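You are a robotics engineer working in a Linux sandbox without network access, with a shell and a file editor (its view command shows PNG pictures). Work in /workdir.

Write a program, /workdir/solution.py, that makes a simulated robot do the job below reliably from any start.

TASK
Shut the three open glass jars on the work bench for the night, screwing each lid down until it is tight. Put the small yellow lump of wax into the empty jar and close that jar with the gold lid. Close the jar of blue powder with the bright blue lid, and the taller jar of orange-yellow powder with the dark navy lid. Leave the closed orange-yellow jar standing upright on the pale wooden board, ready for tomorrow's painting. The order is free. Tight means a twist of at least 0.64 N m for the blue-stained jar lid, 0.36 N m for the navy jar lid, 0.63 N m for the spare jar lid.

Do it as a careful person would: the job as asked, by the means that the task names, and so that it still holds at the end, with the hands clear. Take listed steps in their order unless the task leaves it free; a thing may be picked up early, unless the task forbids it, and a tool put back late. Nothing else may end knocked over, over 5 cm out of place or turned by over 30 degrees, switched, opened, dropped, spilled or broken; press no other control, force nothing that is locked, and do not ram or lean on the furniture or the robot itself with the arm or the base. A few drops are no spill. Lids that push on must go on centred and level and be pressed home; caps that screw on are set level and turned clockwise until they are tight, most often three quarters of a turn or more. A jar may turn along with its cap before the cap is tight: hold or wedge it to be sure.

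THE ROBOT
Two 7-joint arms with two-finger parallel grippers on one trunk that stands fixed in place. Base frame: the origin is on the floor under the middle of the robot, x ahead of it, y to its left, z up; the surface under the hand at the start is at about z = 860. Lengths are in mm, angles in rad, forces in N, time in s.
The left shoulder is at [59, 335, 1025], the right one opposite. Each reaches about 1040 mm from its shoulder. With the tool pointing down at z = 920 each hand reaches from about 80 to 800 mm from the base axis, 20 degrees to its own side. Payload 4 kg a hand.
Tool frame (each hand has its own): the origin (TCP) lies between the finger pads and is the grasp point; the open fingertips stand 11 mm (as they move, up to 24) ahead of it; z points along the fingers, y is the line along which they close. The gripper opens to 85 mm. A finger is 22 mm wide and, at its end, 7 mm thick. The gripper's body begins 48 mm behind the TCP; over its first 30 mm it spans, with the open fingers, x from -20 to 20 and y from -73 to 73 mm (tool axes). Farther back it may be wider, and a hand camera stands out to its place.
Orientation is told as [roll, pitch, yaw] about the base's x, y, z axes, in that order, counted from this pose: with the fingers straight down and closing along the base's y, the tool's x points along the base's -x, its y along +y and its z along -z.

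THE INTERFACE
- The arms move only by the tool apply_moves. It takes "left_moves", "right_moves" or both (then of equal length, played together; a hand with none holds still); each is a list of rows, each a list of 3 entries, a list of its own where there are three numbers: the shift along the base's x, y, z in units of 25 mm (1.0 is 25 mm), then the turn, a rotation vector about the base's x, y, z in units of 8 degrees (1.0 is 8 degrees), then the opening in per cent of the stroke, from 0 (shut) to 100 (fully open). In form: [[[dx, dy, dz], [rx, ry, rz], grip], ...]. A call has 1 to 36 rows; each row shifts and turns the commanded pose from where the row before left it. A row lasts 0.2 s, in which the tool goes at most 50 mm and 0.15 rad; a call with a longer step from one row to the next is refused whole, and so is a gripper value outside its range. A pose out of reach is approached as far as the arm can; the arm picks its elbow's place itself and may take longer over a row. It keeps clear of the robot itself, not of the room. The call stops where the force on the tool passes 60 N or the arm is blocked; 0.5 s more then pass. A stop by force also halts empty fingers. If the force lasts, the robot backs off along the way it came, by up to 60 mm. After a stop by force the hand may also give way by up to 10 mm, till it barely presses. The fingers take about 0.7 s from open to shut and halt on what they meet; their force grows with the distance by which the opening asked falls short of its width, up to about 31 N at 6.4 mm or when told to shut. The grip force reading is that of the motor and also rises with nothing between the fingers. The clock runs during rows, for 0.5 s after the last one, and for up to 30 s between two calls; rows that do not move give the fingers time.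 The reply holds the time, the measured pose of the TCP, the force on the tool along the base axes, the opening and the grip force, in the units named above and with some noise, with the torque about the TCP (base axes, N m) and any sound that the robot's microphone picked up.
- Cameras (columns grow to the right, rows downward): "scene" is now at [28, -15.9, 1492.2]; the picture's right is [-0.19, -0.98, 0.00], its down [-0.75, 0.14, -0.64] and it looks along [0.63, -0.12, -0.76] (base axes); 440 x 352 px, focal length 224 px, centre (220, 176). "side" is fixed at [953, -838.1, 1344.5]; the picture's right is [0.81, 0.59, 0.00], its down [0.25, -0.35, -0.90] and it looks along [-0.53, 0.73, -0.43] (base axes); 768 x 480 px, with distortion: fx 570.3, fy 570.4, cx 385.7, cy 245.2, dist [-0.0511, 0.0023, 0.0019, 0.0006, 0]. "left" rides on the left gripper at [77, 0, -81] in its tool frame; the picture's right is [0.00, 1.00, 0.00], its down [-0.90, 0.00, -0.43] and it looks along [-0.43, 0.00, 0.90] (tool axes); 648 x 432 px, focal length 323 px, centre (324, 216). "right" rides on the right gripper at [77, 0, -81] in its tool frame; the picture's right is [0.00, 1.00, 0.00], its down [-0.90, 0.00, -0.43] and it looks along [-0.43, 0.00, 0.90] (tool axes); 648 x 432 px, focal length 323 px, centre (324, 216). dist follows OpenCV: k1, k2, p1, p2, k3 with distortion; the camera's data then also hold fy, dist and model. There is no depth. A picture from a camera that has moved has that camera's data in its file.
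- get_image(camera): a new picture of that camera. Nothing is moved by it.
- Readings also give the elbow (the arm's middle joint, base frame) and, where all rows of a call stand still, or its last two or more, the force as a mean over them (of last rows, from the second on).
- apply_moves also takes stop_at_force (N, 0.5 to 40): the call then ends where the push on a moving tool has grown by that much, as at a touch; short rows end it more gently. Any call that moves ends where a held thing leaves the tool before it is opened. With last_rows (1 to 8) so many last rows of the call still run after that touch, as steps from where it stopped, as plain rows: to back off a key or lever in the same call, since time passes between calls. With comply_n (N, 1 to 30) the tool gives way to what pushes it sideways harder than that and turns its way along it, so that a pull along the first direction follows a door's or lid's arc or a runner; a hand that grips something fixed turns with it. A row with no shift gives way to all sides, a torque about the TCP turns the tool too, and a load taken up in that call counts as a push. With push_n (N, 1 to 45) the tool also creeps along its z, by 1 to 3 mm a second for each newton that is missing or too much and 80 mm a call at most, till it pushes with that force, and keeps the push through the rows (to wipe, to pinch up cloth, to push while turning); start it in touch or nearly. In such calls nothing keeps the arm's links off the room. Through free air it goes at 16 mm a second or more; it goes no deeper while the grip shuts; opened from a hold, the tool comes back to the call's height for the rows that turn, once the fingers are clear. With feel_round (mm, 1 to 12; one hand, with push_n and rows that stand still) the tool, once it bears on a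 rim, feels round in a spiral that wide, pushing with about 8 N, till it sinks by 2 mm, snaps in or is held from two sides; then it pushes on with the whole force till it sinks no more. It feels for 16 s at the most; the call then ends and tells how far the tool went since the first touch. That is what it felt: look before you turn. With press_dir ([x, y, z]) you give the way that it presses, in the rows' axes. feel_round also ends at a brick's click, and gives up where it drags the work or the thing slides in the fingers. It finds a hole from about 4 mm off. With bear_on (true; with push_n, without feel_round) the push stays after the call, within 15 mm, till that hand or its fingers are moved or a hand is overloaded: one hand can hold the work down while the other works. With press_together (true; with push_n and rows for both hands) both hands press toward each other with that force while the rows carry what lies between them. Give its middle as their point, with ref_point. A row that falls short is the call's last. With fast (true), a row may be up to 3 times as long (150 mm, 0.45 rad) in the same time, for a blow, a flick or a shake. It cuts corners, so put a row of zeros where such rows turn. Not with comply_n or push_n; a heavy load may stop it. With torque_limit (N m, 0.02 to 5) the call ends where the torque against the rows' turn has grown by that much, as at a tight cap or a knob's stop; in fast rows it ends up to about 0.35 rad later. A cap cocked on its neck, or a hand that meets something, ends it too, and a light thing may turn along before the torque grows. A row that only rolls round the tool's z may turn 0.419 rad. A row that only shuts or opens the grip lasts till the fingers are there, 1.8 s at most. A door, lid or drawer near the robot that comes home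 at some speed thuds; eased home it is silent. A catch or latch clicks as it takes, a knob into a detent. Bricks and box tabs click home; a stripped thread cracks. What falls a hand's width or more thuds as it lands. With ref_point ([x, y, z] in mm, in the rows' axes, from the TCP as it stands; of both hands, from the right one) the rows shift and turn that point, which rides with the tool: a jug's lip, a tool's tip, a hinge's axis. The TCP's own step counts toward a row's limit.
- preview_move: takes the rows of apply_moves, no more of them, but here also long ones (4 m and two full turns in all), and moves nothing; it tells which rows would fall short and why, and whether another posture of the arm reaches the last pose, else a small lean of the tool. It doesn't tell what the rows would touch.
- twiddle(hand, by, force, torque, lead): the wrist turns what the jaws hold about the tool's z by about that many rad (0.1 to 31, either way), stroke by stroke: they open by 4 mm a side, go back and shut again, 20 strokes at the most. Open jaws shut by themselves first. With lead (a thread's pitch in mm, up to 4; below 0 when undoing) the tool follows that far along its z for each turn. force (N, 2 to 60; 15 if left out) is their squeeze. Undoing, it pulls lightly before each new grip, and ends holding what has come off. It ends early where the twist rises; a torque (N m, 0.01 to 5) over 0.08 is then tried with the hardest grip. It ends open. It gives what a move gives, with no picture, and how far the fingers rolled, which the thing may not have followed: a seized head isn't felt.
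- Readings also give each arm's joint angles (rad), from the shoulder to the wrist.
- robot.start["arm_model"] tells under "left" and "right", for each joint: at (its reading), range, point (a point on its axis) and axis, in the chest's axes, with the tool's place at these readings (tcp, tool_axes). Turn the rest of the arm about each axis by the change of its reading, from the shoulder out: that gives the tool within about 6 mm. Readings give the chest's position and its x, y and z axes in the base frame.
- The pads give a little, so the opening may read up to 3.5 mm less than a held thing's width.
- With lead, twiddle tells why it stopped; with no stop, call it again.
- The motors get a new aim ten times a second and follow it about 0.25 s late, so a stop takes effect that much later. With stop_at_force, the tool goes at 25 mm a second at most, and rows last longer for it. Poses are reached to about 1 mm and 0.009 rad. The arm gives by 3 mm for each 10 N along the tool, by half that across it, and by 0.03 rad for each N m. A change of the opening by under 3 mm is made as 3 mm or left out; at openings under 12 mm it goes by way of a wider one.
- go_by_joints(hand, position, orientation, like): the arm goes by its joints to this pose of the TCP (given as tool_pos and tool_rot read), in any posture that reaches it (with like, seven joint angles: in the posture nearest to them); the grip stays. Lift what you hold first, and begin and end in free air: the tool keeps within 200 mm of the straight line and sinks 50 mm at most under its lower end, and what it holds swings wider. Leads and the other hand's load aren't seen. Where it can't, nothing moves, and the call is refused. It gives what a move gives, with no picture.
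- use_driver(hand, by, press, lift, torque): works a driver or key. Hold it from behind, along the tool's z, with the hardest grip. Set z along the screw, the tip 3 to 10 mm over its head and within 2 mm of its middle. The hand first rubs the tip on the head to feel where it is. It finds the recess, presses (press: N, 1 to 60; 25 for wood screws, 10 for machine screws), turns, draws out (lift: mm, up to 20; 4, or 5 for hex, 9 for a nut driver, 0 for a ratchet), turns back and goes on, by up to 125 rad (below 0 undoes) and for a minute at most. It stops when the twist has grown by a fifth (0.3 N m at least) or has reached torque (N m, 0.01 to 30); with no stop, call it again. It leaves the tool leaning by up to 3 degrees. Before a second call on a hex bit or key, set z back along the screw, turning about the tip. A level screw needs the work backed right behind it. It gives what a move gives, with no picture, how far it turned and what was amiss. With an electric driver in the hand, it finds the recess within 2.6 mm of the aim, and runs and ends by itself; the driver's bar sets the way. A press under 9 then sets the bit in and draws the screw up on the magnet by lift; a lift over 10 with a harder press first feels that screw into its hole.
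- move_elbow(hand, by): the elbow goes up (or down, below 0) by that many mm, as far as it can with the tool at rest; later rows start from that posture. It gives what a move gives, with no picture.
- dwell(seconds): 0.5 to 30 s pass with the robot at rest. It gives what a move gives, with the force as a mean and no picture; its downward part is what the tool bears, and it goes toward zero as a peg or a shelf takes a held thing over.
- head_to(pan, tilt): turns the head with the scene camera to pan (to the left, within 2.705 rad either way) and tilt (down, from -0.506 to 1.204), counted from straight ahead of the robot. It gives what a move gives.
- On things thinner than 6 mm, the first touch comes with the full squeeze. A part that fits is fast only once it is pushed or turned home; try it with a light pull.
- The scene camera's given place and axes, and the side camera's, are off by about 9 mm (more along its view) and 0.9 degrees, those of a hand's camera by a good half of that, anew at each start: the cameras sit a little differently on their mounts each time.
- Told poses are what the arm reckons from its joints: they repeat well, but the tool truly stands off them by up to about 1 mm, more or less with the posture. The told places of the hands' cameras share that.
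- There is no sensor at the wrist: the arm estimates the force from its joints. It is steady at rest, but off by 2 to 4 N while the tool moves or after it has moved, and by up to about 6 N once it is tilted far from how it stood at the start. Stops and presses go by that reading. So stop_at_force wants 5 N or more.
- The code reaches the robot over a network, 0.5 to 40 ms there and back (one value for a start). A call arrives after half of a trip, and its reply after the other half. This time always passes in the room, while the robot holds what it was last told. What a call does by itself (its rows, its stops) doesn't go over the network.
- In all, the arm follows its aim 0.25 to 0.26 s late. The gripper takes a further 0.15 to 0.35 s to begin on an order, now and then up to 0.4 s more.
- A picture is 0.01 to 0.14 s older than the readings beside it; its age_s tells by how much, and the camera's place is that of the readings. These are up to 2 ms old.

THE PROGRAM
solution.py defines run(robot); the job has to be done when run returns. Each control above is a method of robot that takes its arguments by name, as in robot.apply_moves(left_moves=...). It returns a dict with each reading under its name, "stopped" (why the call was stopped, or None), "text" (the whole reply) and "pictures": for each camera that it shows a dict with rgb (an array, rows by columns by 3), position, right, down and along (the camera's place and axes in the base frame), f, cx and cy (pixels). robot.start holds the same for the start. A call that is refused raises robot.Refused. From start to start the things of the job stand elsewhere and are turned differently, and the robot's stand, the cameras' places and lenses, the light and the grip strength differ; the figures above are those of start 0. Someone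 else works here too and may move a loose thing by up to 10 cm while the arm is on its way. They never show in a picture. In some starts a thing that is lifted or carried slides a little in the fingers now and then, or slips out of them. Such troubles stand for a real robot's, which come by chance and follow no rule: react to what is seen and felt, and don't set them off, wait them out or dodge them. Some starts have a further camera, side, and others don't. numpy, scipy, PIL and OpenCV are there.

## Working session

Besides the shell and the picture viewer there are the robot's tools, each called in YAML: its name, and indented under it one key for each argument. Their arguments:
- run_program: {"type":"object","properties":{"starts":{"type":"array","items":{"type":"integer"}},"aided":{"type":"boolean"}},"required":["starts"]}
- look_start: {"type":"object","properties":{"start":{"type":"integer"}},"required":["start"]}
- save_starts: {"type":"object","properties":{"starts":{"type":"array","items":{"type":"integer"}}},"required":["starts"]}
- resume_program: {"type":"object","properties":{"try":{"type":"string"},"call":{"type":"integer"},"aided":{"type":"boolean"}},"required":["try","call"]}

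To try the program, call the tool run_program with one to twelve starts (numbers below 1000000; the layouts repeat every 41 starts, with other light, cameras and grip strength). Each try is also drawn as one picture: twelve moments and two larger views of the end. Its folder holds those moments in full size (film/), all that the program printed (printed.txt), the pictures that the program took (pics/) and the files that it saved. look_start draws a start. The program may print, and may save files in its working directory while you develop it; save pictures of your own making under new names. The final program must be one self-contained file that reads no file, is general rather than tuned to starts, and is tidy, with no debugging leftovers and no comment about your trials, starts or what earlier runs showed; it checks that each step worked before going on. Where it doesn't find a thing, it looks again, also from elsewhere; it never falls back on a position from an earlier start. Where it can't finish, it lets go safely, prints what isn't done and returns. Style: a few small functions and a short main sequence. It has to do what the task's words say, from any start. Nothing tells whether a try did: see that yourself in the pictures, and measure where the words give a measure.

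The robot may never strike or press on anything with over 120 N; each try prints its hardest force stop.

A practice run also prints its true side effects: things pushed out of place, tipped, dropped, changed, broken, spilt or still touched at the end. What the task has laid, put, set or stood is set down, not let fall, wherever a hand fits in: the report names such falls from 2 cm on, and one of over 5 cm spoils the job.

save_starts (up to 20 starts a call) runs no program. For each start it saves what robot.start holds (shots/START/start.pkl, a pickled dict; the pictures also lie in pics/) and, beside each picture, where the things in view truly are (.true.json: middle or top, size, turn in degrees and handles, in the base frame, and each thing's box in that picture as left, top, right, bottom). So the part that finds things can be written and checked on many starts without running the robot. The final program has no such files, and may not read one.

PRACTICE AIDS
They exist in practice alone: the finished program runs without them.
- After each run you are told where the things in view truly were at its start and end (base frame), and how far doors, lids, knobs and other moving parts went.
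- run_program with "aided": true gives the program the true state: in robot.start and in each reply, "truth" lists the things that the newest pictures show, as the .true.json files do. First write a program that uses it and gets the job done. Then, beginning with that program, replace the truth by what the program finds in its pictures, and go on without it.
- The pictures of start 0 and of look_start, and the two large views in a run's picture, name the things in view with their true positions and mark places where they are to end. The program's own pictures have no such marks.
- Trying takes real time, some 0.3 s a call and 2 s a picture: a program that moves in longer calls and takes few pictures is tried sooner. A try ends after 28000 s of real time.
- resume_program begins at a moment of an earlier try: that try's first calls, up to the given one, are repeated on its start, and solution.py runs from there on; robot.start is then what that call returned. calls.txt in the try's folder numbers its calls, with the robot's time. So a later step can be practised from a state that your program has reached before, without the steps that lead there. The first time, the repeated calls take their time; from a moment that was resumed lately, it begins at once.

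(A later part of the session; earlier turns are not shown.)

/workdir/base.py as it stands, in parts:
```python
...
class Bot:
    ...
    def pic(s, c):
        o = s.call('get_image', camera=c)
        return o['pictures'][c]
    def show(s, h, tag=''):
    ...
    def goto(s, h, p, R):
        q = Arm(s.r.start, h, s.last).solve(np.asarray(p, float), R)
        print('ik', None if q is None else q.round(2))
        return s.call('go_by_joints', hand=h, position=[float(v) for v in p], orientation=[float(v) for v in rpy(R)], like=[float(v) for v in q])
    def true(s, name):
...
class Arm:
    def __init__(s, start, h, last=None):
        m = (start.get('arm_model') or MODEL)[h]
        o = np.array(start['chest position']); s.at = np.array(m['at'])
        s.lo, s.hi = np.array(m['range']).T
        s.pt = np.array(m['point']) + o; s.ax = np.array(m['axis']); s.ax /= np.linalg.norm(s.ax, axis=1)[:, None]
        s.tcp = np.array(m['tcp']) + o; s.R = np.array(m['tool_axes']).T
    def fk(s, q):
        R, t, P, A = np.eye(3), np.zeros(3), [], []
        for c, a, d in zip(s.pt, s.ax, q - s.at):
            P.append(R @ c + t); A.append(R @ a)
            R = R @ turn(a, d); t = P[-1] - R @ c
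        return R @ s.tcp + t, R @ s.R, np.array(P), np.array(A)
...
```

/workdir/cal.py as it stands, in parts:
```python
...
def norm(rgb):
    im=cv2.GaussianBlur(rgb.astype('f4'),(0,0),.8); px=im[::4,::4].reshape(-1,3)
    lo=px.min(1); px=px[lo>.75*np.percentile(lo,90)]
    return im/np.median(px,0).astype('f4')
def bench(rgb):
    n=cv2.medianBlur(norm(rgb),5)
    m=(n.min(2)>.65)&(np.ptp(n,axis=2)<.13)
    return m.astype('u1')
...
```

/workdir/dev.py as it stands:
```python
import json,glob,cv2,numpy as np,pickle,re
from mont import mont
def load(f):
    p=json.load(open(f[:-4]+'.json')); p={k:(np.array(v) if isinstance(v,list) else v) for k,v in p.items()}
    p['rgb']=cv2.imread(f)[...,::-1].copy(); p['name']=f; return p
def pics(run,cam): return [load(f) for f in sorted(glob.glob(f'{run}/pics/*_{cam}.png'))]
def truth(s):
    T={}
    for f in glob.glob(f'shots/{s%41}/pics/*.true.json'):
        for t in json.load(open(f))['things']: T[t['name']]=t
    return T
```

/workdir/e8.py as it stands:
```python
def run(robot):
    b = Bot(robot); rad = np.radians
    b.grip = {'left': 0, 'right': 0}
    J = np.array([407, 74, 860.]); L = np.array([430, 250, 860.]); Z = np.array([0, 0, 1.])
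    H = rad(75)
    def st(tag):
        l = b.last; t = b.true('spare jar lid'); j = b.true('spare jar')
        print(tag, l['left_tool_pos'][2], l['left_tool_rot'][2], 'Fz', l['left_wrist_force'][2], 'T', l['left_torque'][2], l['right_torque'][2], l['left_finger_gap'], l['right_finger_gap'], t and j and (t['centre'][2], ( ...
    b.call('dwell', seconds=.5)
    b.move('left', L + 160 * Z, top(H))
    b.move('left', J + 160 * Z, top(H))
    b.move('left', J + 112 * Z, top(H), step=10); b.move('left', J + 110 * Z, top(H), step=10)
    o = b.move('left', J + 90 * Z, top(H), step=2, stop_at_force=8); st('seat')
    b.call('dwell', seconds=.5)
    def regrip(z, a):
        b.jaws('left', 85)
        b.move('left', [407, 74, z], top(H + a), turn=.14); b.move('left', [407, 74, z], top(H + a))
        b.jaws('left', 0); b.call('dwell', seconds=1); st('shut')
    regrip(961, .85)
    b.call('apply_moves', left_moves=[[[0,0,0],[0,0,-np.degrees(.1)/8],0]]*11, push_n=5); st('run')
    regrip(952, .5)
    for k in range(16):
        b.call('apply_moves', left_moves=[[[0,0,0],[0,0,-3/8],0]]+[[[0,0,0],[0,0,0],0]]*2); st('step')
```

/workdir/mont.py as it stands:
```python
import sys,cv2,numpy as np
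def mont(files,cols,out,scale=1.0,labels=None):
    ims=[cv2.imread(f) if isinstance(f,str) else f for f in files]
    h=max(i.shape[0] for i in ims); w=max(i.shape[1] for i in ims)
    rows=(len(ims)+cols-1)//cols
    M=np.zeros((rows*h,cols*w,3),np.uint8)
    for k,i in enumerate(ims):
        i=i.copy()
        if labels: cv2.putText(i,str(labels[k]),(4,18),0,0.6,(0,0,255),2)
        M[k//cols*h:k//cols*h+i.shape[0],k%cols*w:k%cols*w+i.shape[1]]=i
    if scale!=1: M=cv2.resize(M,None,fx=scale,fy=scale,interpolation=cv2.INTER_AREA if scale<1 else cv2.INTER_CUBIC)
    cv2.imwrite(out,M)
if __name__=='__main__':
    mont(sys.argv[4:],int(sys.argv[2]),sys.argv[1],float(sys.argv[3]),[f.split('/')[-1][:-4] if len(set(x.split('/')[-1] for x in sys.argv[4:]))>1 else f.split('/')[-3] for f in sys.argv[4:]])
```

View /workdir/v/a.png

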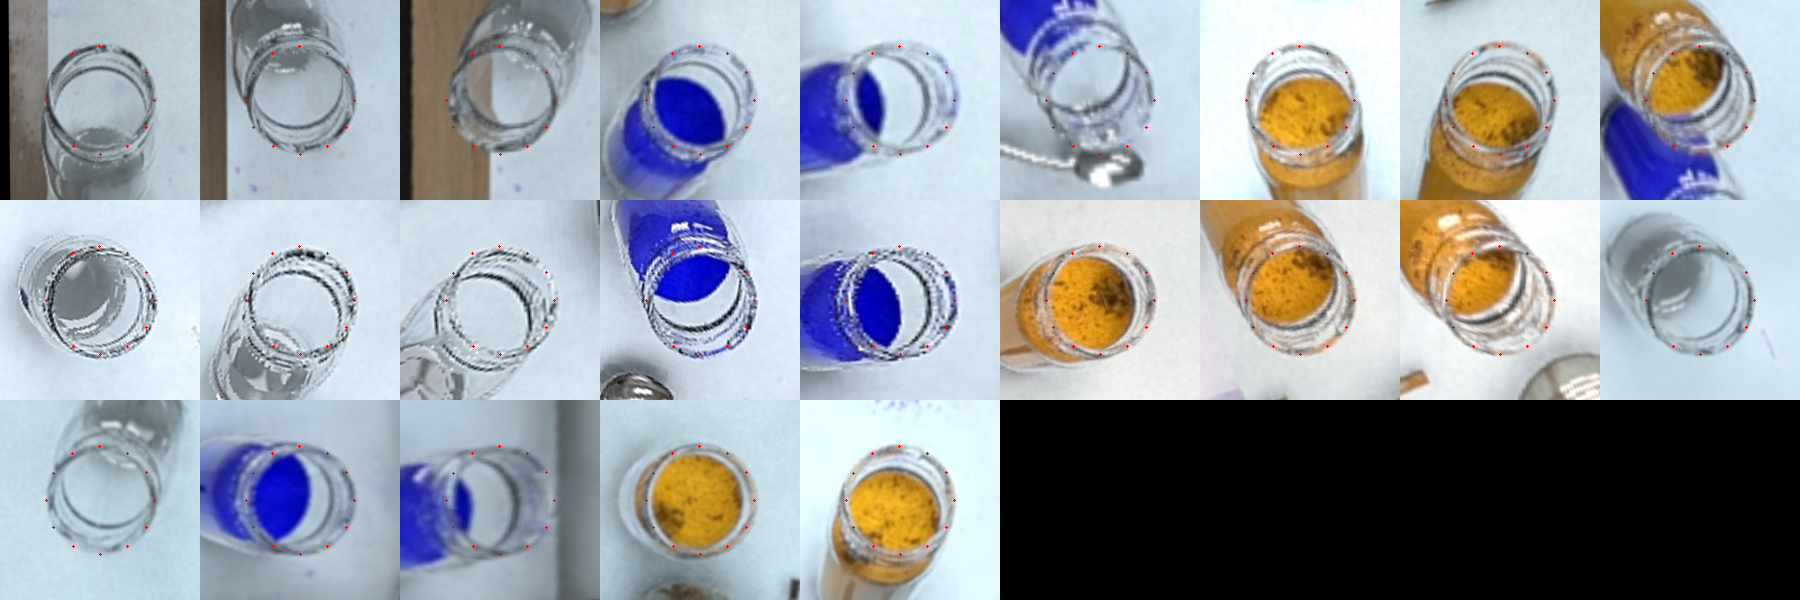

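```bash
mkdir -p /workdir/src; cd /workdir/src; cat > a_head.py <<'EOF'
"""Puts the wax into the empty jar, screws the three jars shut and stands the tall one on the board.

The hand cameras survey the bench first. Each jar is then brought to a place that both arms reach,
held by the right hand and closed by the left one, and carried back, or on to the board.
A pose is [x, y, z, heading, tilt]: the fingers close level, and lean by tilt from straight down
toward the heading, which is also the side that the hand's camera is on. Units: mm, rad, N.
"""
import itertools
from dataclasses import dataclass

import cv2
import numpy as np
from scipy.ndimage import distance_transform_edt
from scipy.optimize import least_squares
from scipy.spatial.transform import Rotation

BENCH = 860.0
TRAVEL = BENCH + 210                      # the tool's height between tasks
OPEN = 85.0
UPPER_ARM, FOREARM, HAND = 421.0, 314.0, 310.0
MAP_CORNER, MAP_SIZE = np.array([100.0, -800.0]), np.array([1100, 1500])
MAP_CELL = np.array([4.0, 4.0, 8.0])
deg = np.radians

# Viewpoints of the left hand (x, y, height, heading and tilt in degrees); the first is its rest.
STATIONS = [(320, 390, 340, -10, 35), (540, 380, 310, -5, 50), (660, 300, 290, -75, 55),
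            (740, 120, 280, -10, 40), (580, 90, 300, 35, 45), (430, 120, 310, -85, 45),
            (400, 200, 250, 70, 15)]

# Colours as ranges of hue, saturation and brightness, the bench being white.
GOLD = (38, 0.38, 0.3), (56, 1, 2)
WAX_YELLOW = (42, 0.24, 0.3), (62, 1, 2)
ORANGE = (24, 0.55, 0.3), (40, 1, 2)
BLUE = (222, 0.45, 0.5), (252, 1, 2)
NAVY = (215, 0.28, 0.08), (255, 1, 0.58)
WOOD = (20, 0.12, 0.8), (42, 0.5, 2)
GREY = (0, 0, 0.3), (360, 0.15, 0.9)


class Failed(Exception):
    """A step did not work out."""


@dataclass(eq=False)
class Thing:
    name: str
    radius: float
    height: float
    colour: tuple
    pos: np.ndarray = None                # the middle of its foot

    def outline(self):
        """Points round its foot, waist and top, from the middle of its foot."""
        return np.vstack([circle(self.radius, z, 12) for z in np.linspace(0, self.height, 3)])


@dataclass(eq=False)
class Jar(Thing):
    lid: Thing = None
    filled: float = 0.0                   # height of the powder
    tight: float = 0.0                    # twist that the lid needs, N m
    capped: bool = False


def circle(radius, z, count):
    angles = np.linspace(0, 2 * np.pi, count, endpoint=False)
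    return np.c_[radius * np.cos(angles), radius * np.sin(angles), np.full(count, z)]


def distance(a, b):
    """Distance as seen from above."""
    return np.linalg.norm(np.asarray(a)[..., :2] - np.asarray(b)[..., :2], axis=-1)


EOF
cat > b_arm.py <<'EOF'
# ---------------------------------------------------------------- poses and arms

def poses(pos, heading, tilt):
    pos = np.asarray(pos, float)
    return np.stack(np.broadcast_arrays(*np.moveaxis(pos, -1, 0), heading, tilt), -1)


def shifted(pose, x=0.0, y=0.0, z=0.0, heading=0.0):
    return pose + poses([x, y, z], heading, 0)


def euler(order, *angles):
    angles = np.stack(np.broadcast_arrays(*angles), -1)
    return Rotation.from_euler(order, angles.reshape(-1, 3)).as_matrix().reshape(*angles.shape, 3)


def tool_axes(pose):
    return euler('ZYZ', pose[..., 3], np.pi - pose[..., 4], np.pi)


def above(pose):
    """The pose at travelling height from which the hand sees and approaches this one."""
    x, y, z, heading, tilt = np.moveaxis(pose, -1, 0)
    rise = np.maximum(TRAVEL - z, 0)
    back = rise * np.tan(0.4 * tilt)
    return np.stack([x - back * np.cos(heading), y - back * np.sin(heading), z + rise, heading, tilt], -1)


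def way(start, end, count=6):
    return np.linspace(start, end, count, axis=-2)


def jar_grasp(jar, pos, heading, tilt):
    """The pose that takes a jar standing at pos just below its shoulder."""
    pose = poses(pos, heading, tilt)
    lean = np.sin(pose[..., 4])
    pose[..., 2] += jar.height - 32 - 7 * lean
    pose[..., :3] -= (8 - 4 * lean)[..., None] * tool_axes(pose)[..., 2]
    return pose


def hand_spheres(pose, gap):
    """Middles and radii of spheres that enclose the hand, its camera and the wrist."""
    pairs = [(0, gap / 2 + 3, 6, 11), (0, gap / 2 + 6, -14, 12), (0, gap / 2 + 10, -42, 21),
             (0, 50, -72, 23), (0, 18, -72, 25), (57, 22, -148, 30)]
    single = [(79, 0, -95, 22), (-40, 0, -99, 22), (0, 0, -115, 39), (0, 0, -155, 41)]
    single += [(0, 0, z, 48) for z in (-200, -250, -300)]
    spheres = np.vstack([pairs, np.multiply(pairs, [1, -1, 1, 1]), single])
    return pose[..., None, :3] + spheres[:, :3] @ tool_axes(pose).swapaxes(-1, -2), spheres[:, 3]


class Arm:
    """One arm with its gripper and camera. Both arms share the newest readings."""

    def __init__(self, robot, side, readings):
        self.robot, self.side, self.readings = robot, side, readings
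        self.sign = 1 if side == 'left' else -1
        self.shoulder = np.add(readings['chest position'], [60, 333 * self.sign, 0])
        self.stations = [np.array([x, y * self.sign, BENCH + z, deg(heading) * self.sign, deg(tilt)])
                         for x, y, z, heading, tilt in STATIONS]
        self.mount = np.zeros(6)          # how the camera sits off its told place
        self.opening = OPEN
        self.load = None

    def call(self, control, **arguments):
        reply = getattr(self.robot, control)(**arguments)
        self.readings.update(reply)
        return reply

    def read(self, name):
        return np.array(self.readings[f'{self.side}_{name}'])

    def axes(self):
        return Rotation.from_euler('xyz', self.read('tool_rot')).as_matrix() * [-1, 1, -1]

    def pose(self):
        _, closing, along = self.axes().T
        heading = np.arctan2(closing[0], -closing[1])
        ahead = along[0] * np.cos(heading) + along[1] * np.sin(heading)
        return poses(self.read('tool_pos'), heading, np.arctan2(ahead, -along[2]))

    def joints(self, pose):
        """Joint angles for these poses, with the elbow up."""
        wrist = pose[..., :3] - HAND * tool_axes(pose)[..., 2] - self.shoulder
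        reach, bearing = np.linalg.norm(wrist, axis=-1), np.arctan2(wrist[..., 1], wrist[..., 0])
        elbow = np.arccos(np.clip((reach ** 2 - UPPER_ARM ** 2 - FOREARM ** 2) / (2 * UPPER_ARM * FOREARM), -1, 1))
        lift = np.arccos(wrist[..., 2] / reach) - np.arctan2(FOREARM * np.sin(elbow), UPPER_ARM + FOREARM * np.cos(elbow))
        hand = euler('YZY', -lift - elbow, pose[..., 3] - bearing, np.pi - pose[..., 4])
        way_round = np.where(hand[..., 0, 2] < 0, -1, 1)
        twist = np.arctan2(way_round * hand[..., 1, 2], way_round * hand[..., 0, 2])
        bend = way_round * np.arccos(np.clip(hand[..., 2, 2], -1, 1))
        roll = np.arctan2(way_round * hand[..., 2, 1], -way_round * hand[..., 2, 0])
        return np.stack([-self.sign * bearing, lift, 0 * lift, elbow, self.sign * twist, bend, self.sign * roll], -1)

    def strain(self, path):
        """How awkward these paths are for the arm; infinite where it cannot follow them."""
        angles = np.abs(self.joints(path))
        spare = np.stack([1.6 - angles[..., 0], angles[..., 3] - 0.3, 2.42 - angles[..., 3],
                          1.98 - angles[..., 5], 2.9 - angles[..., 6]]).min((0, -1))
        wrist_askew = (np.sin(angles[..., 4]) ** 2 * np.exp(-angles[..., 5] / 0.5)).max(-1)
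        return np.where(spare > 0, 0.5 * np.exp(-np.abs(spare) / 0.15) + 0.5 * wrist_askew, np.inf)

    def play(self, rows, **options):
        """Plays rows of (shift in mm, rotation vector); tells why it stopped early, if it did."""
        rows = [[list(np.divide(shift, 25)), list(np.divide(turn, deg(8))), 100 * self.opening / OPEN]
                for shift, turn in rows]
        for first in range(0, len(rows), 36):
            stopped = self.call('apply_moves', **{f'{self.side}_moves': rows[first:first + 36]}, **options)['stopped']
            if stopped:
                return stopped

    def move(self, goal, step=30, **options):
        """Goes straight toward the goal; tells why it stopped early, if it did."""
        start = self.pose()
        change = goal - start
        count = int(max(np.linalg.norm(change[:3]) / step, np.abs(change[3:]).sum() / 0.1)) + 1
        axes = tool_axes(way(start, goal, count + 1))
        axes[0] = self.axes()
        turns = Rotation.from_matrix(axes[1:] @ axes[:-1].swapaxes(1, 2)).as_rotvec()
        return self.play([(change[:3] / count, turn) for turn in turns], **options)

    def reach(self, goal, step=30, **options):
        """Goes straight to the goal, and fails if it does not get there."""
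        stopped = self.move(goal, step, **options)
        if stopped or np.linalg.norm(self.pose()[:3] - goal[:3]) > 6:
            raise Failed(f'the {self.side} hand did not get through ({stopped or "out of reach"})')

    def rise(self):
        if self.read('tool_pos')[2] < TRAVEL - 10:
            self.move(above(self.pose()))

    def travel(self, goal):
        """Goes to a pose at travelling height or higher."""
        self.rise()
        angles = Rotation.from_matrix(tool_axes(goal) * [-1, 1, -1]).as_euler('xyz')
        reply = self.call('go_by_joints', hand=self.side, position=goal[:3].tolist(), orientation=angles.tolist(),
                          like=self.joints(goal).tolist())
        if reply['stopped']:
            raise Failed(f'the {self.side} arm was stopped ({reply["stopped"]})')

    def park(self):
        if np.linalg.norm((self.pose() - self.stations[0]) * [1, 1, 1, 100, 100]) > 20:
            self.travel(self.stations[0])

    def jaws(self, opening):
        """Opens or shuts the fingers and gives the gap that results."""
        self.opening = float(opening)
        self.play([(np.zeros(3), np.zeros(3))] * 3)
        return self.read('finger_gap')

    def picture(self):
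        return self.robot.get_image(camera=self.side)['pictures'][self.side]

    def look(self):
        return View(self.picture(), self.mount)


EOF
cat > c_see.py <<'EOF'
# ---------------------------------------------------------------- seeing

class Camera:
    def __init__(self, picture, mount):
        told = np.array([picture['right'], picture['down'], picture['along']]).T
        lens = np.array([[picture['f'], 0, picture['cx'] - 0.5], [0, picture['f'], picture['cy'] - 0.5], [0, 0, 1]])
        self.place = picture['position'] + told @ mount[:3]
        self.matrix = lens @ (told @ Rotation.from_rotvec(mount[3:]).as_matrix()).T

    def project(self, points):
        seen = (points - self.place) @ self.matrix.T
        return seen[..., :2] / seen[..., 2:]

    def cast(self, pixels, z):
        rays = np.c_[pixels, np.ones(len(pixels))] @ np.linalg.inv(self.matrix).T
        return self.place + rays * (z - self.place[2]) / rays[:, 2:]

    def flatten(self, image, corner, size, cell, z):
        """The image as it lies on the level plane at z, indexed by y and x."""
        plane = np.c_[[cell, 0, 0], [0, cell, 0], np.r_[corner, z] - self.place]
        shape = tuple(int(length / cell) for length in size)
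        flat = cv2.warpPerspective(image, self.matrix @ plane, shape, flags=cv2.INTER_LINEAR | cv2.WARP_INVERSE_MAP)
        depth = self.matrix[2] @ plane
        flat[np.add.outer(depth[1] * np.arange(shape[1]), depth[0] * np.arange(shape[0])) + depth[2] < 20] = 0
        return flat


class View(Camera):
    """A hand camera's picture, with the bench taken as white."""

    def __init__(self, picture, mount):
        super().__init__(picture, mount)
        rgb = cv2.GaussianBlur(picture['rgb'].astype('f4'), (0, 0), 0.8)
        sample = rgb[::4, ::4].reshape(-1, 3)
        rgb /= np.median(sample[sample.min(1) > 0.75 * np.percentile(sample.min(1), 90)], 0)
        self.hsv = cv2.cvtColor(rgb, cv2.COLOR_RGB2HSV)
        self.shade = np.log(rgb.mean(2) + 0.1)
        self.bench = bare_bench(rgb, self.shade)


def bare_bench(rgb, shade):
    """The largest pale, even stretch of a picture, with its specks."""
    smooth = cv2.GaussianBlur(shade, (0, 0), 1)
    slope = np.hypot(*np.gradient(smooth))
    pale = ((rgb.min(2) > 0.45) & (np.ptp(rgb, axis=2) < 0.16) & (slope < 0.018)).astype('u1')
    _, labels, stats, _ = cv2.connectedComponentsWithStats(cv2.morphologyEx(pale, cv2.MORPH_OPEN, np.ones((5, 5))), connectivity=4)
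    rest = labels != 1 + np.argmax(np.r_[stats[1:, 4], 0])
    _, labels, stats, _ = cv2.connectedComponentsWithStats(rest.astype('u1'))
    return (~rest | (stats[labels, 4] < 60)).astype('u1')


def match_specks(views, cell=1.25, half=14, reach=18):
    """Pixels in which two views show the same speck of the bench."""
    flats = []
    for view in views:
        specks = view.shade - cv2.GaussianBlur(view.shade, (0, 0), 4)
        bare = view.flatten(view.bench, MAP_CORNER, MAP_SIZE, cell, BENCH)
        bare = cv2.erode(bare, np.ones((2 * (half + reach) + 1,) * 2), borderValue=0)
        flats.append((view.flatten(specks, MAP_CORNER, MAP_SIZE, cell, BENCH), bare))
    for i, j in itertools.combinations(range(len(views)), 2):
        corners = cv2.goodFeaturesToTrack(np.tanh(20 * flats[i][0]), 120, 0.01, 14, mask=flats[i][1] & flats[j][1], blockSize=7)
        found = []
        for corner in [] if corners is None else corners[:, 0]:
            patch = cv2.getRectSubPix(flats[i][0], (2 * half + 1,) * 2, corner)
            area = cv2.getRectSubPix(flats[j][0], (2 * (half + reach) + 1,) * 2, corner)
            likeness, place = peak(cv2.matchTemplate(area, patch, cv2.TM_CCOEFF_NORMED))
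            if likeness > 0.6:
                found.append([corner, corner + place - reach])
        if found:
            points = np.insert(MAP_CORNER + cell * np.array(found), 2, BENCH, axis=2)
            yield i, j, views[i].project(points[:, 0]), views[j].project(points[:, 1])


def peak(score):
    """The highest value of a map and its column and row, to a fraction of a cell."""
    _, best, _, place = cv2.minMaxLoc(score)
    near = cv2.getRectSubPix(score, (3, 3), place)
    lines = np.array([near[1], near[:, 1]])
    return best, place + (lines[:, 2] - lines[:, 0]) / (2 * (2 * best - lines[:, 0] - lines[:, 2]) + 1e-9)


def calibrate(pictures, mount):
    """Finds how a camera sits on its hand: the bench's specks must agree from all sides."""
    scale = np.array([1, 1, 1, 0.002, 0.002, 0.002])

    def misfit(guess):
        cameras = [Camera(picture, guess * scale) for picture in pictures]
        gaps = [(cameras[i].cast(a, BENCH) - cameras[j].cast(b, BENCH))[:, :2].ravel() for i, j, a, b in matches]
        return np.concatenate(gaps + [guess / 20])

    for slack in (3, 0.7):
        matches = list(match_specks([View(picture, mount) for picture in pictures]))
        mount = scale * least_squares(misfit, mount / scale, loss='cauchy', f_scale=slack).x
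    return mount


def carve(views):
    """Heights above the bench that nothing exceeds, since the bench was seen past them."""
    solid, heights = True, 0
    for z in np.arange(0, 280, MAP_CELL[2]):
        solid &= ~np.any([view.flatten(view.bench, MAP_CORNER, MAP_SIZE, MAP_CELL[0], BENCH + z) for view in views], 0)
        heights = heights + MAP_CELL[2] * solid
    beyond_edge = np.maximum.accumulate(heights == 0, axis=1)
    return (heights * beyond_edge).T, beyond_edge.T


EOF
cat > d_plan.py <<'EOF'
# ---------------------------------------------------------------- the bench, and ways across it

class Scene:
    """The arms, the things of the job and a map of everything else."""

    def __init__(self, robot):
        readings = dict(robot.start)
        self.arms = self.left, self.right = [Arm(robot, side, readings) for side in ('left', 'right')]
        self.wax = Thing('wax', 8.5, 10, WAX_YELLOW)
        self.board = Thing('board', 70, 18, WOOD)
        self.jars = self.tall, self.blue, self.empty = (
            Jar('orange-yellow jar', 33.5, 116, ORANGE, lid=Thing('navy lid', 32, 10, NAVY), filled=80, tight=0.36),
            Jar('blue jar', 33.5, 86, BLUE, lid=Thing('bright blue lid', 31, 10, BLUE), filled=35, tight=0.64),
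            Jar('empty jar', 33.5, 86, GREY, lid=Thing('gold lid', 31, 10, GOLD), tight=0.63))
        self.loose = [self.board, self.wax, *(jar.lid for jar in self.jars), *self.jars]
        self.room = self.on_bench = None

    def survey(self):
        """Looks the bench over from all stations, finds the things and maps the rest."""
        views = []
        self.right.park()
        for arm in self.arms:
            pictures = []
            for station in arm.stations:
                arm.travel(station)
                pictures.append(arm.picture())
            arm.park()
            arm.mount = calibrate(pictures, arm.mount)
            views += [View(picture, arm.mount) for picture in pictures]
        heights, self.on_bench = carve(views)
        cells = MAP_CORNER + MAP_CELL[:2] * np.stack(np.indices(heights.shape), -1)
        for thing in self.loose:
            thing.pos = self.find(thing, views)
            if thing.pos is not None:
                heights[distance(cells, thing.pos) < thing.radius + 12] = 0
        free = heights[..., None] <= np.arange(0, 280, MAP_CELL[2])
        self.room = distance_transform_edt(free, sampling=MAP_CELL).astype('f4') - MAP_CELL[0] / 2

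    def clearance(self, points, radii, ignore=(), other=None):
        """The least room between these spheres and the clutter, the things and the other hand."""
        cell = np.rint((points - np.r_[MAP_CORNER, BENCH + MAP_CELL[2] / 2]) / MAP_CELL).astype(int)
        room = self.room[tuple(np.moveaxis(np.clip(cell, 0, np.array(self.room.shape) - 1), -1, 0))]
        for thing in self.loose:
            if thing not in ignore and thing.pos is not None:
                beside, over = distance(points, thing.pos) - thing.radius, points[..., 2] - thing.pos[2] - thing.height
                room = np.minimum(room, np.hypot(np.maximum(beside, 0), np.maximum(over, 0)))
        if other is not None:
            for middle, radius in zip(*hand_spheres(other, OPEN)):
                room = np.minimum(room, np.linalg.norm(points - middle, axis=-1) - radius)
        return (room - radii).min(-1)

    def cost(self, arm, path, gap, ignore, load=None, other=None):
        """How tight and awkward these paths of a hand are; load: points carried along with the tool."""
        other = self.arms[arm is self.left].pose() if other is None else other
        room = self.clearance(*hand_spheres(path, gap), ignore, other)
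        if load is not None:
            room = np.minimum(room, self.clearance(path[..., None, :3] + load, 1, ignore, other))
        risk = np.exp(-room / 10)
        return 2 * risk.max(-1) + risk.mean(-1) + arm.strain(path)

    def approach_cost(self, arm, pose, gap, *ignore):
        return self.cost(arm, way(above(pose), pose), gap, ignore)

    def plan_carry(self, jar, goal):
        """The arm and grasp that serve best both where a jar stands and where it is to go."""
        heading, tilt = deg(np.meshgrid(np.arange(-140, 141, 10), [0, 15, 30, 42, 54, 65])).reshape(2, -1)
        grasps = [jar_grasp(jar, pos, heading, tilt) for pos in (jar.pos, goal)]
        costs = [sum(self.approach_cost(arm, grasp, OPEN, jar) for grasp in grasps) + 0.3 * tilt for arm in self.arms]
        side, best = cheapest(np.array(costs), f'take the {jar.name}')
        return self.arms[side], grasps[0][best]

    def plan_route(self, arm, goal, *ignore):
        """Poses that bring the hand's load to just over the goal, low but clear of everything."""
        start, routes = arm.pose(), []
        aside = np.cross(goal[:3] - start[:3], [0, 0, 1]) / max(distance(start, goal), 1)
        for lift, share, detour in itertools.product((25, 55, 100, 145), (0.15, 0.5, 0.85), range(-150, 151, 50)):
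            route = np.array([start, shifted(start + share * (goal - start), *aside * detour), goal])
            route[:, 2] = max(start[2], goal[2]) + lift
            routes.append(route)
        routes = np.array(routes)
        path = way(routes[:, :2], routes[:, 1:], 20).reshape(len(routes), -1, 5)
        load = arm.load.outline() + arm.load.pos - start[:3]
        effort = routes[:, 0, 2] / 150 + distance(routes[:, :2], routes[:, 1:]).sum(1) / 400
        costs = self.cost(arm, path, arm.read('finger_gap'), (arm.load, *ignore), load) + effort - effort.min()
        return routes[cheapest(costs, f'carry the {arm.load.name}')]

    def closing_cost(self, jar, spot, heading):
        """How well a jar at spot can be held from this heading and closed from above."""
        hold, turn = jar_grasp(jar, spot, heading, deg(77)), poses(spot + [0, 0, jar.height + 6], heading, 0)
        turning = np.concatenate([way(shifted(turn, heading=0.85), shifted(turn, heading=-0.85), 5),
                                  way(turn, shifted(turn, z=45), 2)], -2)
        middles, radii = hand_spheres(hold, OPEN)
        lid_covered = np.exp(-((distance(middles, jar.lid.pos) - radii).min(-1) - 70) / 15) * (not jar.capped)
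        near_trunk = np.exp(-(middles[..., 0].min(-1) - 170) / 30)
        return (self.cost(self.right, way(above(hold), hold), OPEN, [jar], other=self.left.stations[0]) + lid_covered + near_trunk
                + self.cost(self.left, turning, OPEN, [jar, jar.lid], other=self.right.stations[0]))

    def plan_spot(self, jar):
        """Where to close a jar: where it stands, or else on a free part of the bench nearby."""
        grid = itertools.product(range(340, 681, 20), range(90, 291, 20), [BENCH])
        spots = np.array([jar.pos, *grid])
        costs = self.closing_cost(jar, spots[:, None], HOLD_HEADINGS).min(1)
        room = self.clearance(spots[:, None] + jar.outline(), 1, [jar])
        on_bench = self.on_bench[tuple(((spots[:, :2] - [90, 0] - MAP_CORNER) / MAP_CELL[:2]).astype(int).T)]
        moving = 0.8 + distance(spots, jar.pos) / 600 + 3 * np.exp(-room / 12) + np.where(on_bench, 0, np.inf)
        costs[1:] += moving[1:]
        if jar is self.empty and self.wax in self.loose:
            farthest = [np.maximum(distance(spots, arm.shoulder), distance(self.wax.pos, arm.shoulder)) for arm in self.arms]
            costs += np.exp((np.min(farthest, 0) - 625) / 10)
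        return spots[cheapest(costs, f'close the {jar.name}')]


def cheapest(costs, purpose):
    if not costs.min() < 12:
        raise Failed(f'there is no room to {purpose}')
    return np.unravel_index(np.argmin(costs), costs.shape)


EOF
sed -i 's/^deg = np.radians$/deg = np.radians\nHOLD_HEADINGS = deg(np.arange(15, 91, 7.5))/' a_head.py
```

```text
(no output)
```

```bash
cd /workdir/src; cat > e_job.py <<'EOF'
# ---------------------------------------------------------------- the steps of the job

def approach(scene, arm, thing, pose, opening=OPEN):
    """Brings the open fingers to the pose, checking on the way that the thing is still there."""
    planned = thing.pos
    scene.arms[arm is scene.left].park() if thing not in [jar.lid for jar in scene.jars] else None
    arm.travel(above(pose))
    for back in (None, 70):
        if back:
            start = above(pose)
            arm.reach(pose + (start - pose) * min(1, back / (start - pose)[2]))
        seen = scene.spot(thing, arm)
        pose = shifted(pose, *(thing.pos - seen)[:2])
        if distance(thing.pos, planned) > 15:
            raise Failed(f'the {thing.name} is not where it was')
    if opening != arm.opening:
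        arm.jaws(opening)
    arm.reach(pose, step=5, stop_at_force=10)
    return pose


def grip(arm, thing, narrowest, widest):
    if not narrowest < arm.jaws(0) < widest:
        arm.jaws(OPEN)
        raise Failed(f'the fingers missed the {thing.name}')
    arm.load = thing


def bring(scene, arm, goal, *ignore):
    """Carries the hand's load to just over the goal."""
    thing, width = arm.load, arm.read('finger_gap')
    for pose in [*scene.plan_route(arm, goal, *ignore), shifted(goal, z=20)]:
        before = arm.pose()
        try:
            arm.reach(pose, step=22)
        finally:
            thing.pos = thing.pos + (arm.pose() - before)[:3]
        if arm.read('finger_gap') < width - 4:
            raise Failed(f'the {thing.name} slipped out of the fingers')


def let_go(arm):
    """Sets the hand's load down where it is, opens the fingers and takes the hand away."""
    thing, arm.load = arm.load, None
    if thing is not None:
        before = arm.pose()
        if arm.read('finger_gap') > 4:
            arm.move(shifted(before, z=BENCH - thing.pos[2] - 8), step=3, stop_at_force=6)
        foot = thing.pos[2] + (arm.pose() - before)[2]
        thing.pos = np.r_[thing.pos[:2], BENCH + (18 if 10 < foot - BENCH < 26 else 0)]
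    if arm.opening != OPEN:
        arm.jaws(OPEN)
    arm.rise()


def move_jar(scene, jar, goal, *ignore):
    arm, pose = scene.plan_carry(jar, goal)
    approach(scene, arm, jar, pose)
    grip(arm, jar, 64, 70)
    bring(scene, arm, shifted(pose, *(goal - jar.pos)), *ignore)
    let_go(arm)
    scene.spot(jar, arm)


def make_room(scene, jar):
    """Has the jar stand where both hands can work on it."""
    spot = scene.plan_spot(jar)
    if distance(spot, jar.pos) > 5:
        move_jar(scene, jar, spot)


def put_wax_in(scene):
    wax, jar = scene.wax, scene.empty
    make_room(scene, jar)
    headings = deg(np.arange(-140, 141, 10))
    picks = poses(wax.pos + [0, 0, 28], headings, 0)
    drops = poses(jar.pos + [0, 0, jar.height - 9], headings, 0)
    costs = np.array([scene.approach_cost(arm, picks, 30, wax)[:, None] + scene.approach_cost(arm, drops, 20, jar)
                      + 0.2 * np.abs(headings[:, None] - headings) for arm in scene.arms])
    side, pick, drop = cheapest(costs, 'take the wax')
    arm, pose = scene.arms[side], drops[drop]
    pick = approach(scene, arm, wax, picks[pick], opening=28)
    arm.move(shifted(pick, z=-10), step=1.5, stop_at_force=5)
    arm.move(shifted(arm.pose(), z=0.8))
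    arm.jaws(19)
    arm.jaws(13)
    grip(arm, wax, 10, 21)
    bring(scene, arm, shifted(pose, -60 * np.cos(pose[3]), -60 * np.sin(pose[3]), 70))
    seen = scene.spot(jar, arm)
    pose = shifted(pose, *(jar.pos - seen)[:2])
    arm.reach(shifted(pose, z=45))
    arm.reach(shifted(pose, z=36))
    arm.move(pose, step=3, stop_at_force=6)
    arm.load, wax.pos = None, jar.pos + [0, 0, 6]
    arm.jaws(arm.read('finger_gap') + 5)
    arm.jaws(10)
    arm.reach(shifted(pose, z=45), step=10)
    arm.jaws(OPEN)
    arm.reach(shifted(pose, -70 * np.cos(pose[3]), -70 * np.sin(pose[3]), 70))
    scene.spot(wax, arm)
    if distance(wax.pos, jar.pos) > jar.radius:
        raise Failed('the wax is not in the jar')
    scene.loose.remove(wax)


def hold(scene, jar):
    """Holds the jar on the bench with the right hand; gives the hand's heading."""
    make_room(scene, jar)
    heading = HOLD_HEADINGS[cheapest(scene.closing_cost(jar, jar.pos, HOLD_HEADINGS), f'hold the {jar.name}')]
    approach(scene, scene.right, jar, jar_grasp(jar, jar.pos, heading, deg(77)))
    grip(scene.right, jar, 64, 70)
    return heading


def set_lid_on(scene, jar, heading):
    left, lid = scene.left, jar.lid
    headings = deg(np.arange(-140, 141, 10))
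    picks = poses(lid.pos + [0, 0, 19.5], headings, 0)
    costs = scene.approach_cost(left, picks, OPEN, lid) + 0.2 * np.abs(headings - heading)
    pick = approach(scene, left, lid, picks[cheapest(costs, f'take the {lid.name}')])
    left.move(pick)
    grip(left, lid, 2 * lid.radius - 3.5, 2 * lid.radius + 2)
    jar.pos = scene.rim(jar)
    seat = poses(jar.pos + [0, 0, jar.height - 4.7 + 19.5], heading, 0)
    bring(scene, left, seat, jar)
    left.reach(shifted(seat, z=9))
    for _ in range(3):
        middle, lean = scene.lid_pose(lid, left.pose()[:3] - [0, 0, 19.5])
        error = (jar.pos - middle)[:2]
        if np.linalg.norm(error) < 0.6:
            break
        left.play([(np.r_[error, 0], np.zeros(3))])
    left.play([([0, 0, -1.5], np.zeros(3))] * 9, stop_at_force=6)
    middle, lean = scene.lid_pose(lid, jar.pos + [0, 0, jar.height - 4.7])
    left.load, jar.capped = None, True
    scene.loose.remove(lid)
    left.play([(np.zeros(3), [0, 0, -0.08])] * 10, push_n=5)


def twist(scene):
    return (scene.left.read('torque')[2] - scene.right.read('torque')[2]) / 2


def tighten(scene, jar, heading):
    left = scene.left
    start = poses(np.r_[left.pose()[:2], jar.pos[2] + jar.height + 7], heading + 0.8, 0)
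    for _ in range(1):
        left.jaws(2 * jar.lid.radius + 12)
        left.reach(start)
        left.reach(start)
        slack, twists = twist(scene), []
        left.jaws(0)
        for turn in [0.2, 0.15] + [0.06] * 20:
            left.play([(np.zeros(3), [0, 0, -turn / 2])] * 2 + [(np.zeros(3), np.zeros(3))] * 2)
            twists.append(twist(scene) - slack)
            NOTE('tw', round(twists[-1], 2), left.read('finger_gap'), REL(jar))
            if twists[-1] > jar.tight + 0.2 or max(twists[:-3], default=0) >= max(*twists[-3:], jar.tight + 0.08):
                break
    left.jaws(OPEN)
    left.reach(shifted(left.pose(), z=40))
    scene.lid_pose(jar.lid, jar.pos + [0, 0, jar.height - 7])


def close(scene, jar):
    heading = hold(scene, jar)
    set_lid_on(scene, jar, heading)
    tighten(scene, jar, heading)
    scene.left.park()
    let_go(scene.right)


def put_back(scene, jar, home):
    scene.spot(jar, scene.right)
    if distance(jar.pos, home) > 20:
        move_jar(scene, jar, home)


def put_on_board(scene, jar):
    scene.right.travel(scene.viewpoint(scene.right, scene.board))
    scene.spot(scene.board, scene.right)
    move_jar(scene, jar, scene.board.pos + [0, 0, scene.board.height], scene.board)


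def attempt(scene, step, *arguments):
    """Runs a step, and after a failure frees the hands and starts it anew."""
    for _ in range(2):
        try:
            step(scene, *arguments)
            return True
        except (Failed, scene.left.robot.Refused) as trouble:
            print(f'{step.__name__}: {trouble}')
            for arm in scene.arms:
                let_go(arm)
    return False


def run(robot):
    scene = Scene(robot)
    scene.survey()
    homes = {jar: jar.pos for jar in scene.jars}
    attempt(scene, close, scene.tall) and attempt(scene, put_on_board, scene.tall)
    attempt(scene, put_wax_in) and attempt(scene, close, scene.empty) and attempt(scene, put_back, scene.empty, homes[scene.empty])
    attempt(scene, close, scene.blue) and attempt(scene, put_back, scene.blue, homes[scene.blue])
    for arm in scene.arms:
        arm.park()
EOF
cat > z_truth.py <<'EOF'


# ======== dev hooks
import pickle, json, time
TN = {'wax': 'wax lump', 'board': 'birch painting panel', 'orange-yellow jar': 'ochre pigment jar', 'blue jar': 'blue pigment jar', 'empty jar': 'spare jar', 'navy lid': 'navy jar lid', 'bright blue lid': 'blue-stained jar lid', 'gold lid': 'spare jar lid'}
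TR = {}; LOG = open('log.txt', 'w'); SHOTS = []; TAG = ['survey']; CLOCK = [0]
def NOTE(*a): print(f'{CLOCK[0]:6.1f}', *a, file=LOG, flush=True)
def _truth(reply):
    for t in reply.get('truth', []) or []:
        o = TR.get(t['name'])
        if o and t['name'] in TN.values() and np.linalg.norm(np.subtract(o['centre'], t['centre'])) > 3:
            NOTE('   ~', t['name'], o['centre'], '->', t['centre'], t.get('yaw'), t.get('tilt'))
        TR[t['name']] = t
def REL(jar):
    if TN[jar.name] not in TR: return None
    j, l = TR[TN[jar.name]], TR[TN[jar.lid.name]]
    return (j['yaw'] - l['yaw']) % 360, j['yaw'], l['centre'], l.get('tilt'), j['centre']
_call = Arm.call
def call(self, control, **a):
    r = _call(self, control, **a); CLOCK[0] = r['time']
    extra = [x[:160] for x in r['text'].split('\n') if x and not x.startswith(('left', 'right', 'chest', 'head', 'time', 'stopped'))]
    NOTE(self.side[0], control[:5], len(a.get(self.side + '_moves', [])), self.pose()[:3].round(1).tolist(), np.degrees(self.pose()[3:]).round().tolist(), 'gap', self.read('finger_gap'), 'F', self.read('wrist_force').tolist(), 'q', self.read('joint angles').round(1).tolist(), (r['stopped'] or '')[:90], *extra)
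    _truth(r); return r
Arm.call = call
def picture(self):
    r = self.robot.get_image(camera=self.side); _truth(r); p = dict(r['pictures'][self.side])
    q = {k: v for k, v in p.items() if k != 'rgb'}
    SHOTS.append(dict(tag=TAG[0], side=self.side, pic=q, mount=self.mount.copy(), truth={n: TR[n] for n in TN.values() if n in TR}, pose=self.pose(), gap=self.read('finger_gap'), t=CLOCK[0]))
    pickle.dump(SHOTS, open('shots.pkl', 'wb')); return p
Arm.picture = picture
def tpos(thing):
    t = TR[TN[thing.name]]; return np.r_[t['centre'][:2], t['centre'][2] - thing.height / 2]
_run = run
def run(robot):
    _truth(robot.start); _run(robot)
EOF
cat > y_fake.py <<'EOF'
def find(self, thing, views): return np.r_[tpos(thing)[:2], BENCH]
def spot(self, thing, arm):
    TAG[0] = 'spot ' + thing.name + (' capped' if getattr(thing, 'capped', 0) else ''); arm.picture(); old = thing.pos; thing.pos = np.r_[tpos(thing)[:2], old[2]]; return old
def rim(self, jar):
    TAG[0] = 'rim ' + jar.name; self.right.picture(); return tpos(jar)
def lid_pose(self, lid, guess):
    TAG[0] = 'lid ' + lid.name; self.right.picture(); NOTE('lid', tpos(lid), TR[TN[lid.name]].get('tilt')); return tpos(lid) * [0, 0, 1] + np.r_[[j for j in self.jars if j.lid is lid][0].pos[:2], 0], 0
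def viewpoint(self, arm, thing):
    h = np.arctan2(*(thing.pos - arm.shoulder)[1::-1]); return poses(np.r_[thing.pos[:2] - 110 * np.array([np.cos(h), np.sin(h)]), TRAVEL + 40], h, deg(40))
Scene.find, Scene.spot, Scene.rim, Scene.lid_pose, Scene.viewpoint = find, spot, rim, lid_pose, viewpoint
EOF
cd ..; cat src/a_head.py src/b_arm.py src/c_see.py src/d_plan.py src/e_job.py src/z_truth.py src/y_fake.py > solution.py
cat > t1.py <<'EOF'
import os,time; os.chdir('/workdir/v'); import sys; sys.path.insert(0,'/workdir')
import solution as S, numpy as np
os.chdir('/workdir')
from dev import *
from base import Arm as A0, side
st=pickle.load(open('shots/13/start.pkl','rb'))
class R: start=st
sc=S.Scene(R)
for arm in sc.arms:
    for p in arm.stations+[np.array([500,100,907,1.0,1.34])]:
        q=arm.joints(p); t,Q,_,_=A0(st,arm.side).fk(q)
        print(arm.side,q.round(2),(t-p[:3]).round(),np.abs(Q-S.tool_axes(p)).max().round(3), arm.strain(p[None]).round(2))
for s in (1,13,27):
  for h in ('left','right'):
    t=time.time(); P=pics(f'runs/013_start{s}',h); m=S.calibrate(P,np.zeros(6)); print(m*[1,1,1,500,500,500],time.time()-t)
EOF
python t1.py
```

```text
left [-0.8  -0.46 -0.    1.87 -0.5   1.39  0.98] [ 1. -4.  0.] 0.0 0.02
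left [-0.27 -0.13 -0.    1.93 -0.53  0.56  0.7 ] [ 0. -4.  0.] 0.0 0.06
left [-0.38  0.67  0.    0.98 -0.95  1.62  1.71] [ 1. -4.  1.] 0.0 0.06
left [ 0.35  0.5   0.    1.12  0.15  0.83 -0.24] [-0. -4.  0.] 0.0 0.0
left [ 0.83  0.46  0.    1.18  0.79  1.43 -1.53] [-1. -4. -0.] 0.0 0.03
left [-0.02  0.1   0.    1.65 -0.8   1.4   1.64] [ 0. -4.  0.] 0.0 0.03
left [ 0.59  0.15  0.    1.52  0.25  1.53 -1.83] [-0. -4.  0.] 0.0 0.03
left [ 1.05  1.07  0.    1.42  1.05  1.66 -2.57] [-1. -4. -0.] 0.0 0.07
right [-0.8  -0.46 -0.    1.87 -0.5   1.39  0.98] [1. 4. 0.] 0.0 0.02
right [-0.27 -0.13 -0.    1.93 -0.53  0.56  0.7 ] [0. 4. 0.] 0.0 0.06
right [-0.38  0.67  0.    0.98 -0.95  1.62  1.71] [1. 4. 0.] 0.0 0.06
right [ 0.35  0.5   0.    1.12  0.15  0.83 -0.24] [-1.  4.  0.] 0.0 0.0
right [ 0.83  0.46  0.    1.18  0.79  1.43 -1.53] [-1.  4. -0.] 0.0 0.03
right [-0.02  0.1   0.    1.65 -0.8   1.4   1.64] [0. 4. 0.] 0.0 0.03
right [ 0.59  0.15  0.    1.52  0.25  1.53 -1.83] [-0.  4.  0.] 0.0 0.03
right [ 0.57  0.88  0.    2.24  0.43 -1.33 -0.01] [-1.  4. -0.] 0.0 0.16
[-7.5406319  -9.2364706   4.14208431 -1.65566654 -0.7404169  -3.89155851] 2.008963108062744
[ 3.51622651  4.91650245  6.78468587  0.51497994  0.13512842 -7.47231998] 2.010141134262085
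[ 1.97910527 -3.69593783 -8.70313078  0.50771136 -2.53971162  3.84206573] 1.8528997898101807
[-3.80181464 -3.19996063 -2.68507094 -2.99919438  1.4117786  -3.07134612] 2.03055477142334
[-1.4403125   1.17029881  1.64725144 -2.34992266 -2.26583585 -2.1097808 ] 1.9279770851135254
[  1.79280579   2.89062533 -12.15804814   5.74900311  -1.49585404
   5.06832999] 1.9736461639404297
```

```bash
cd /workdir; sed -i 's/(320, 390, 340, -10, 35)/(370, 400, 340, -10, 28)/' src/a_head.py; cat > mk.sh <<'EOF'
#!/bin/bash
cd /workdir/src
case $1 in
 fake) cat a_head.py b_arm.py c_see.py d_plan.py e_job.py z_truth.py y_fake.py > ../solution.py;;
 log) cat a_head.py b_arm.py c_see.py d_plan.py e_job.py z_truth.py x_cmp.py > ../solution.py;;
 final) cat a_head.py b_arm.py c_see.py d_plan.py e_job.py > ../solution.py;;
esac
python -m py_compile ../solution.py && wc -l ../solution.py
EOF
chmod +x mk.sh; ./mk.sh fake
```

```text
706 ../solution.py
```

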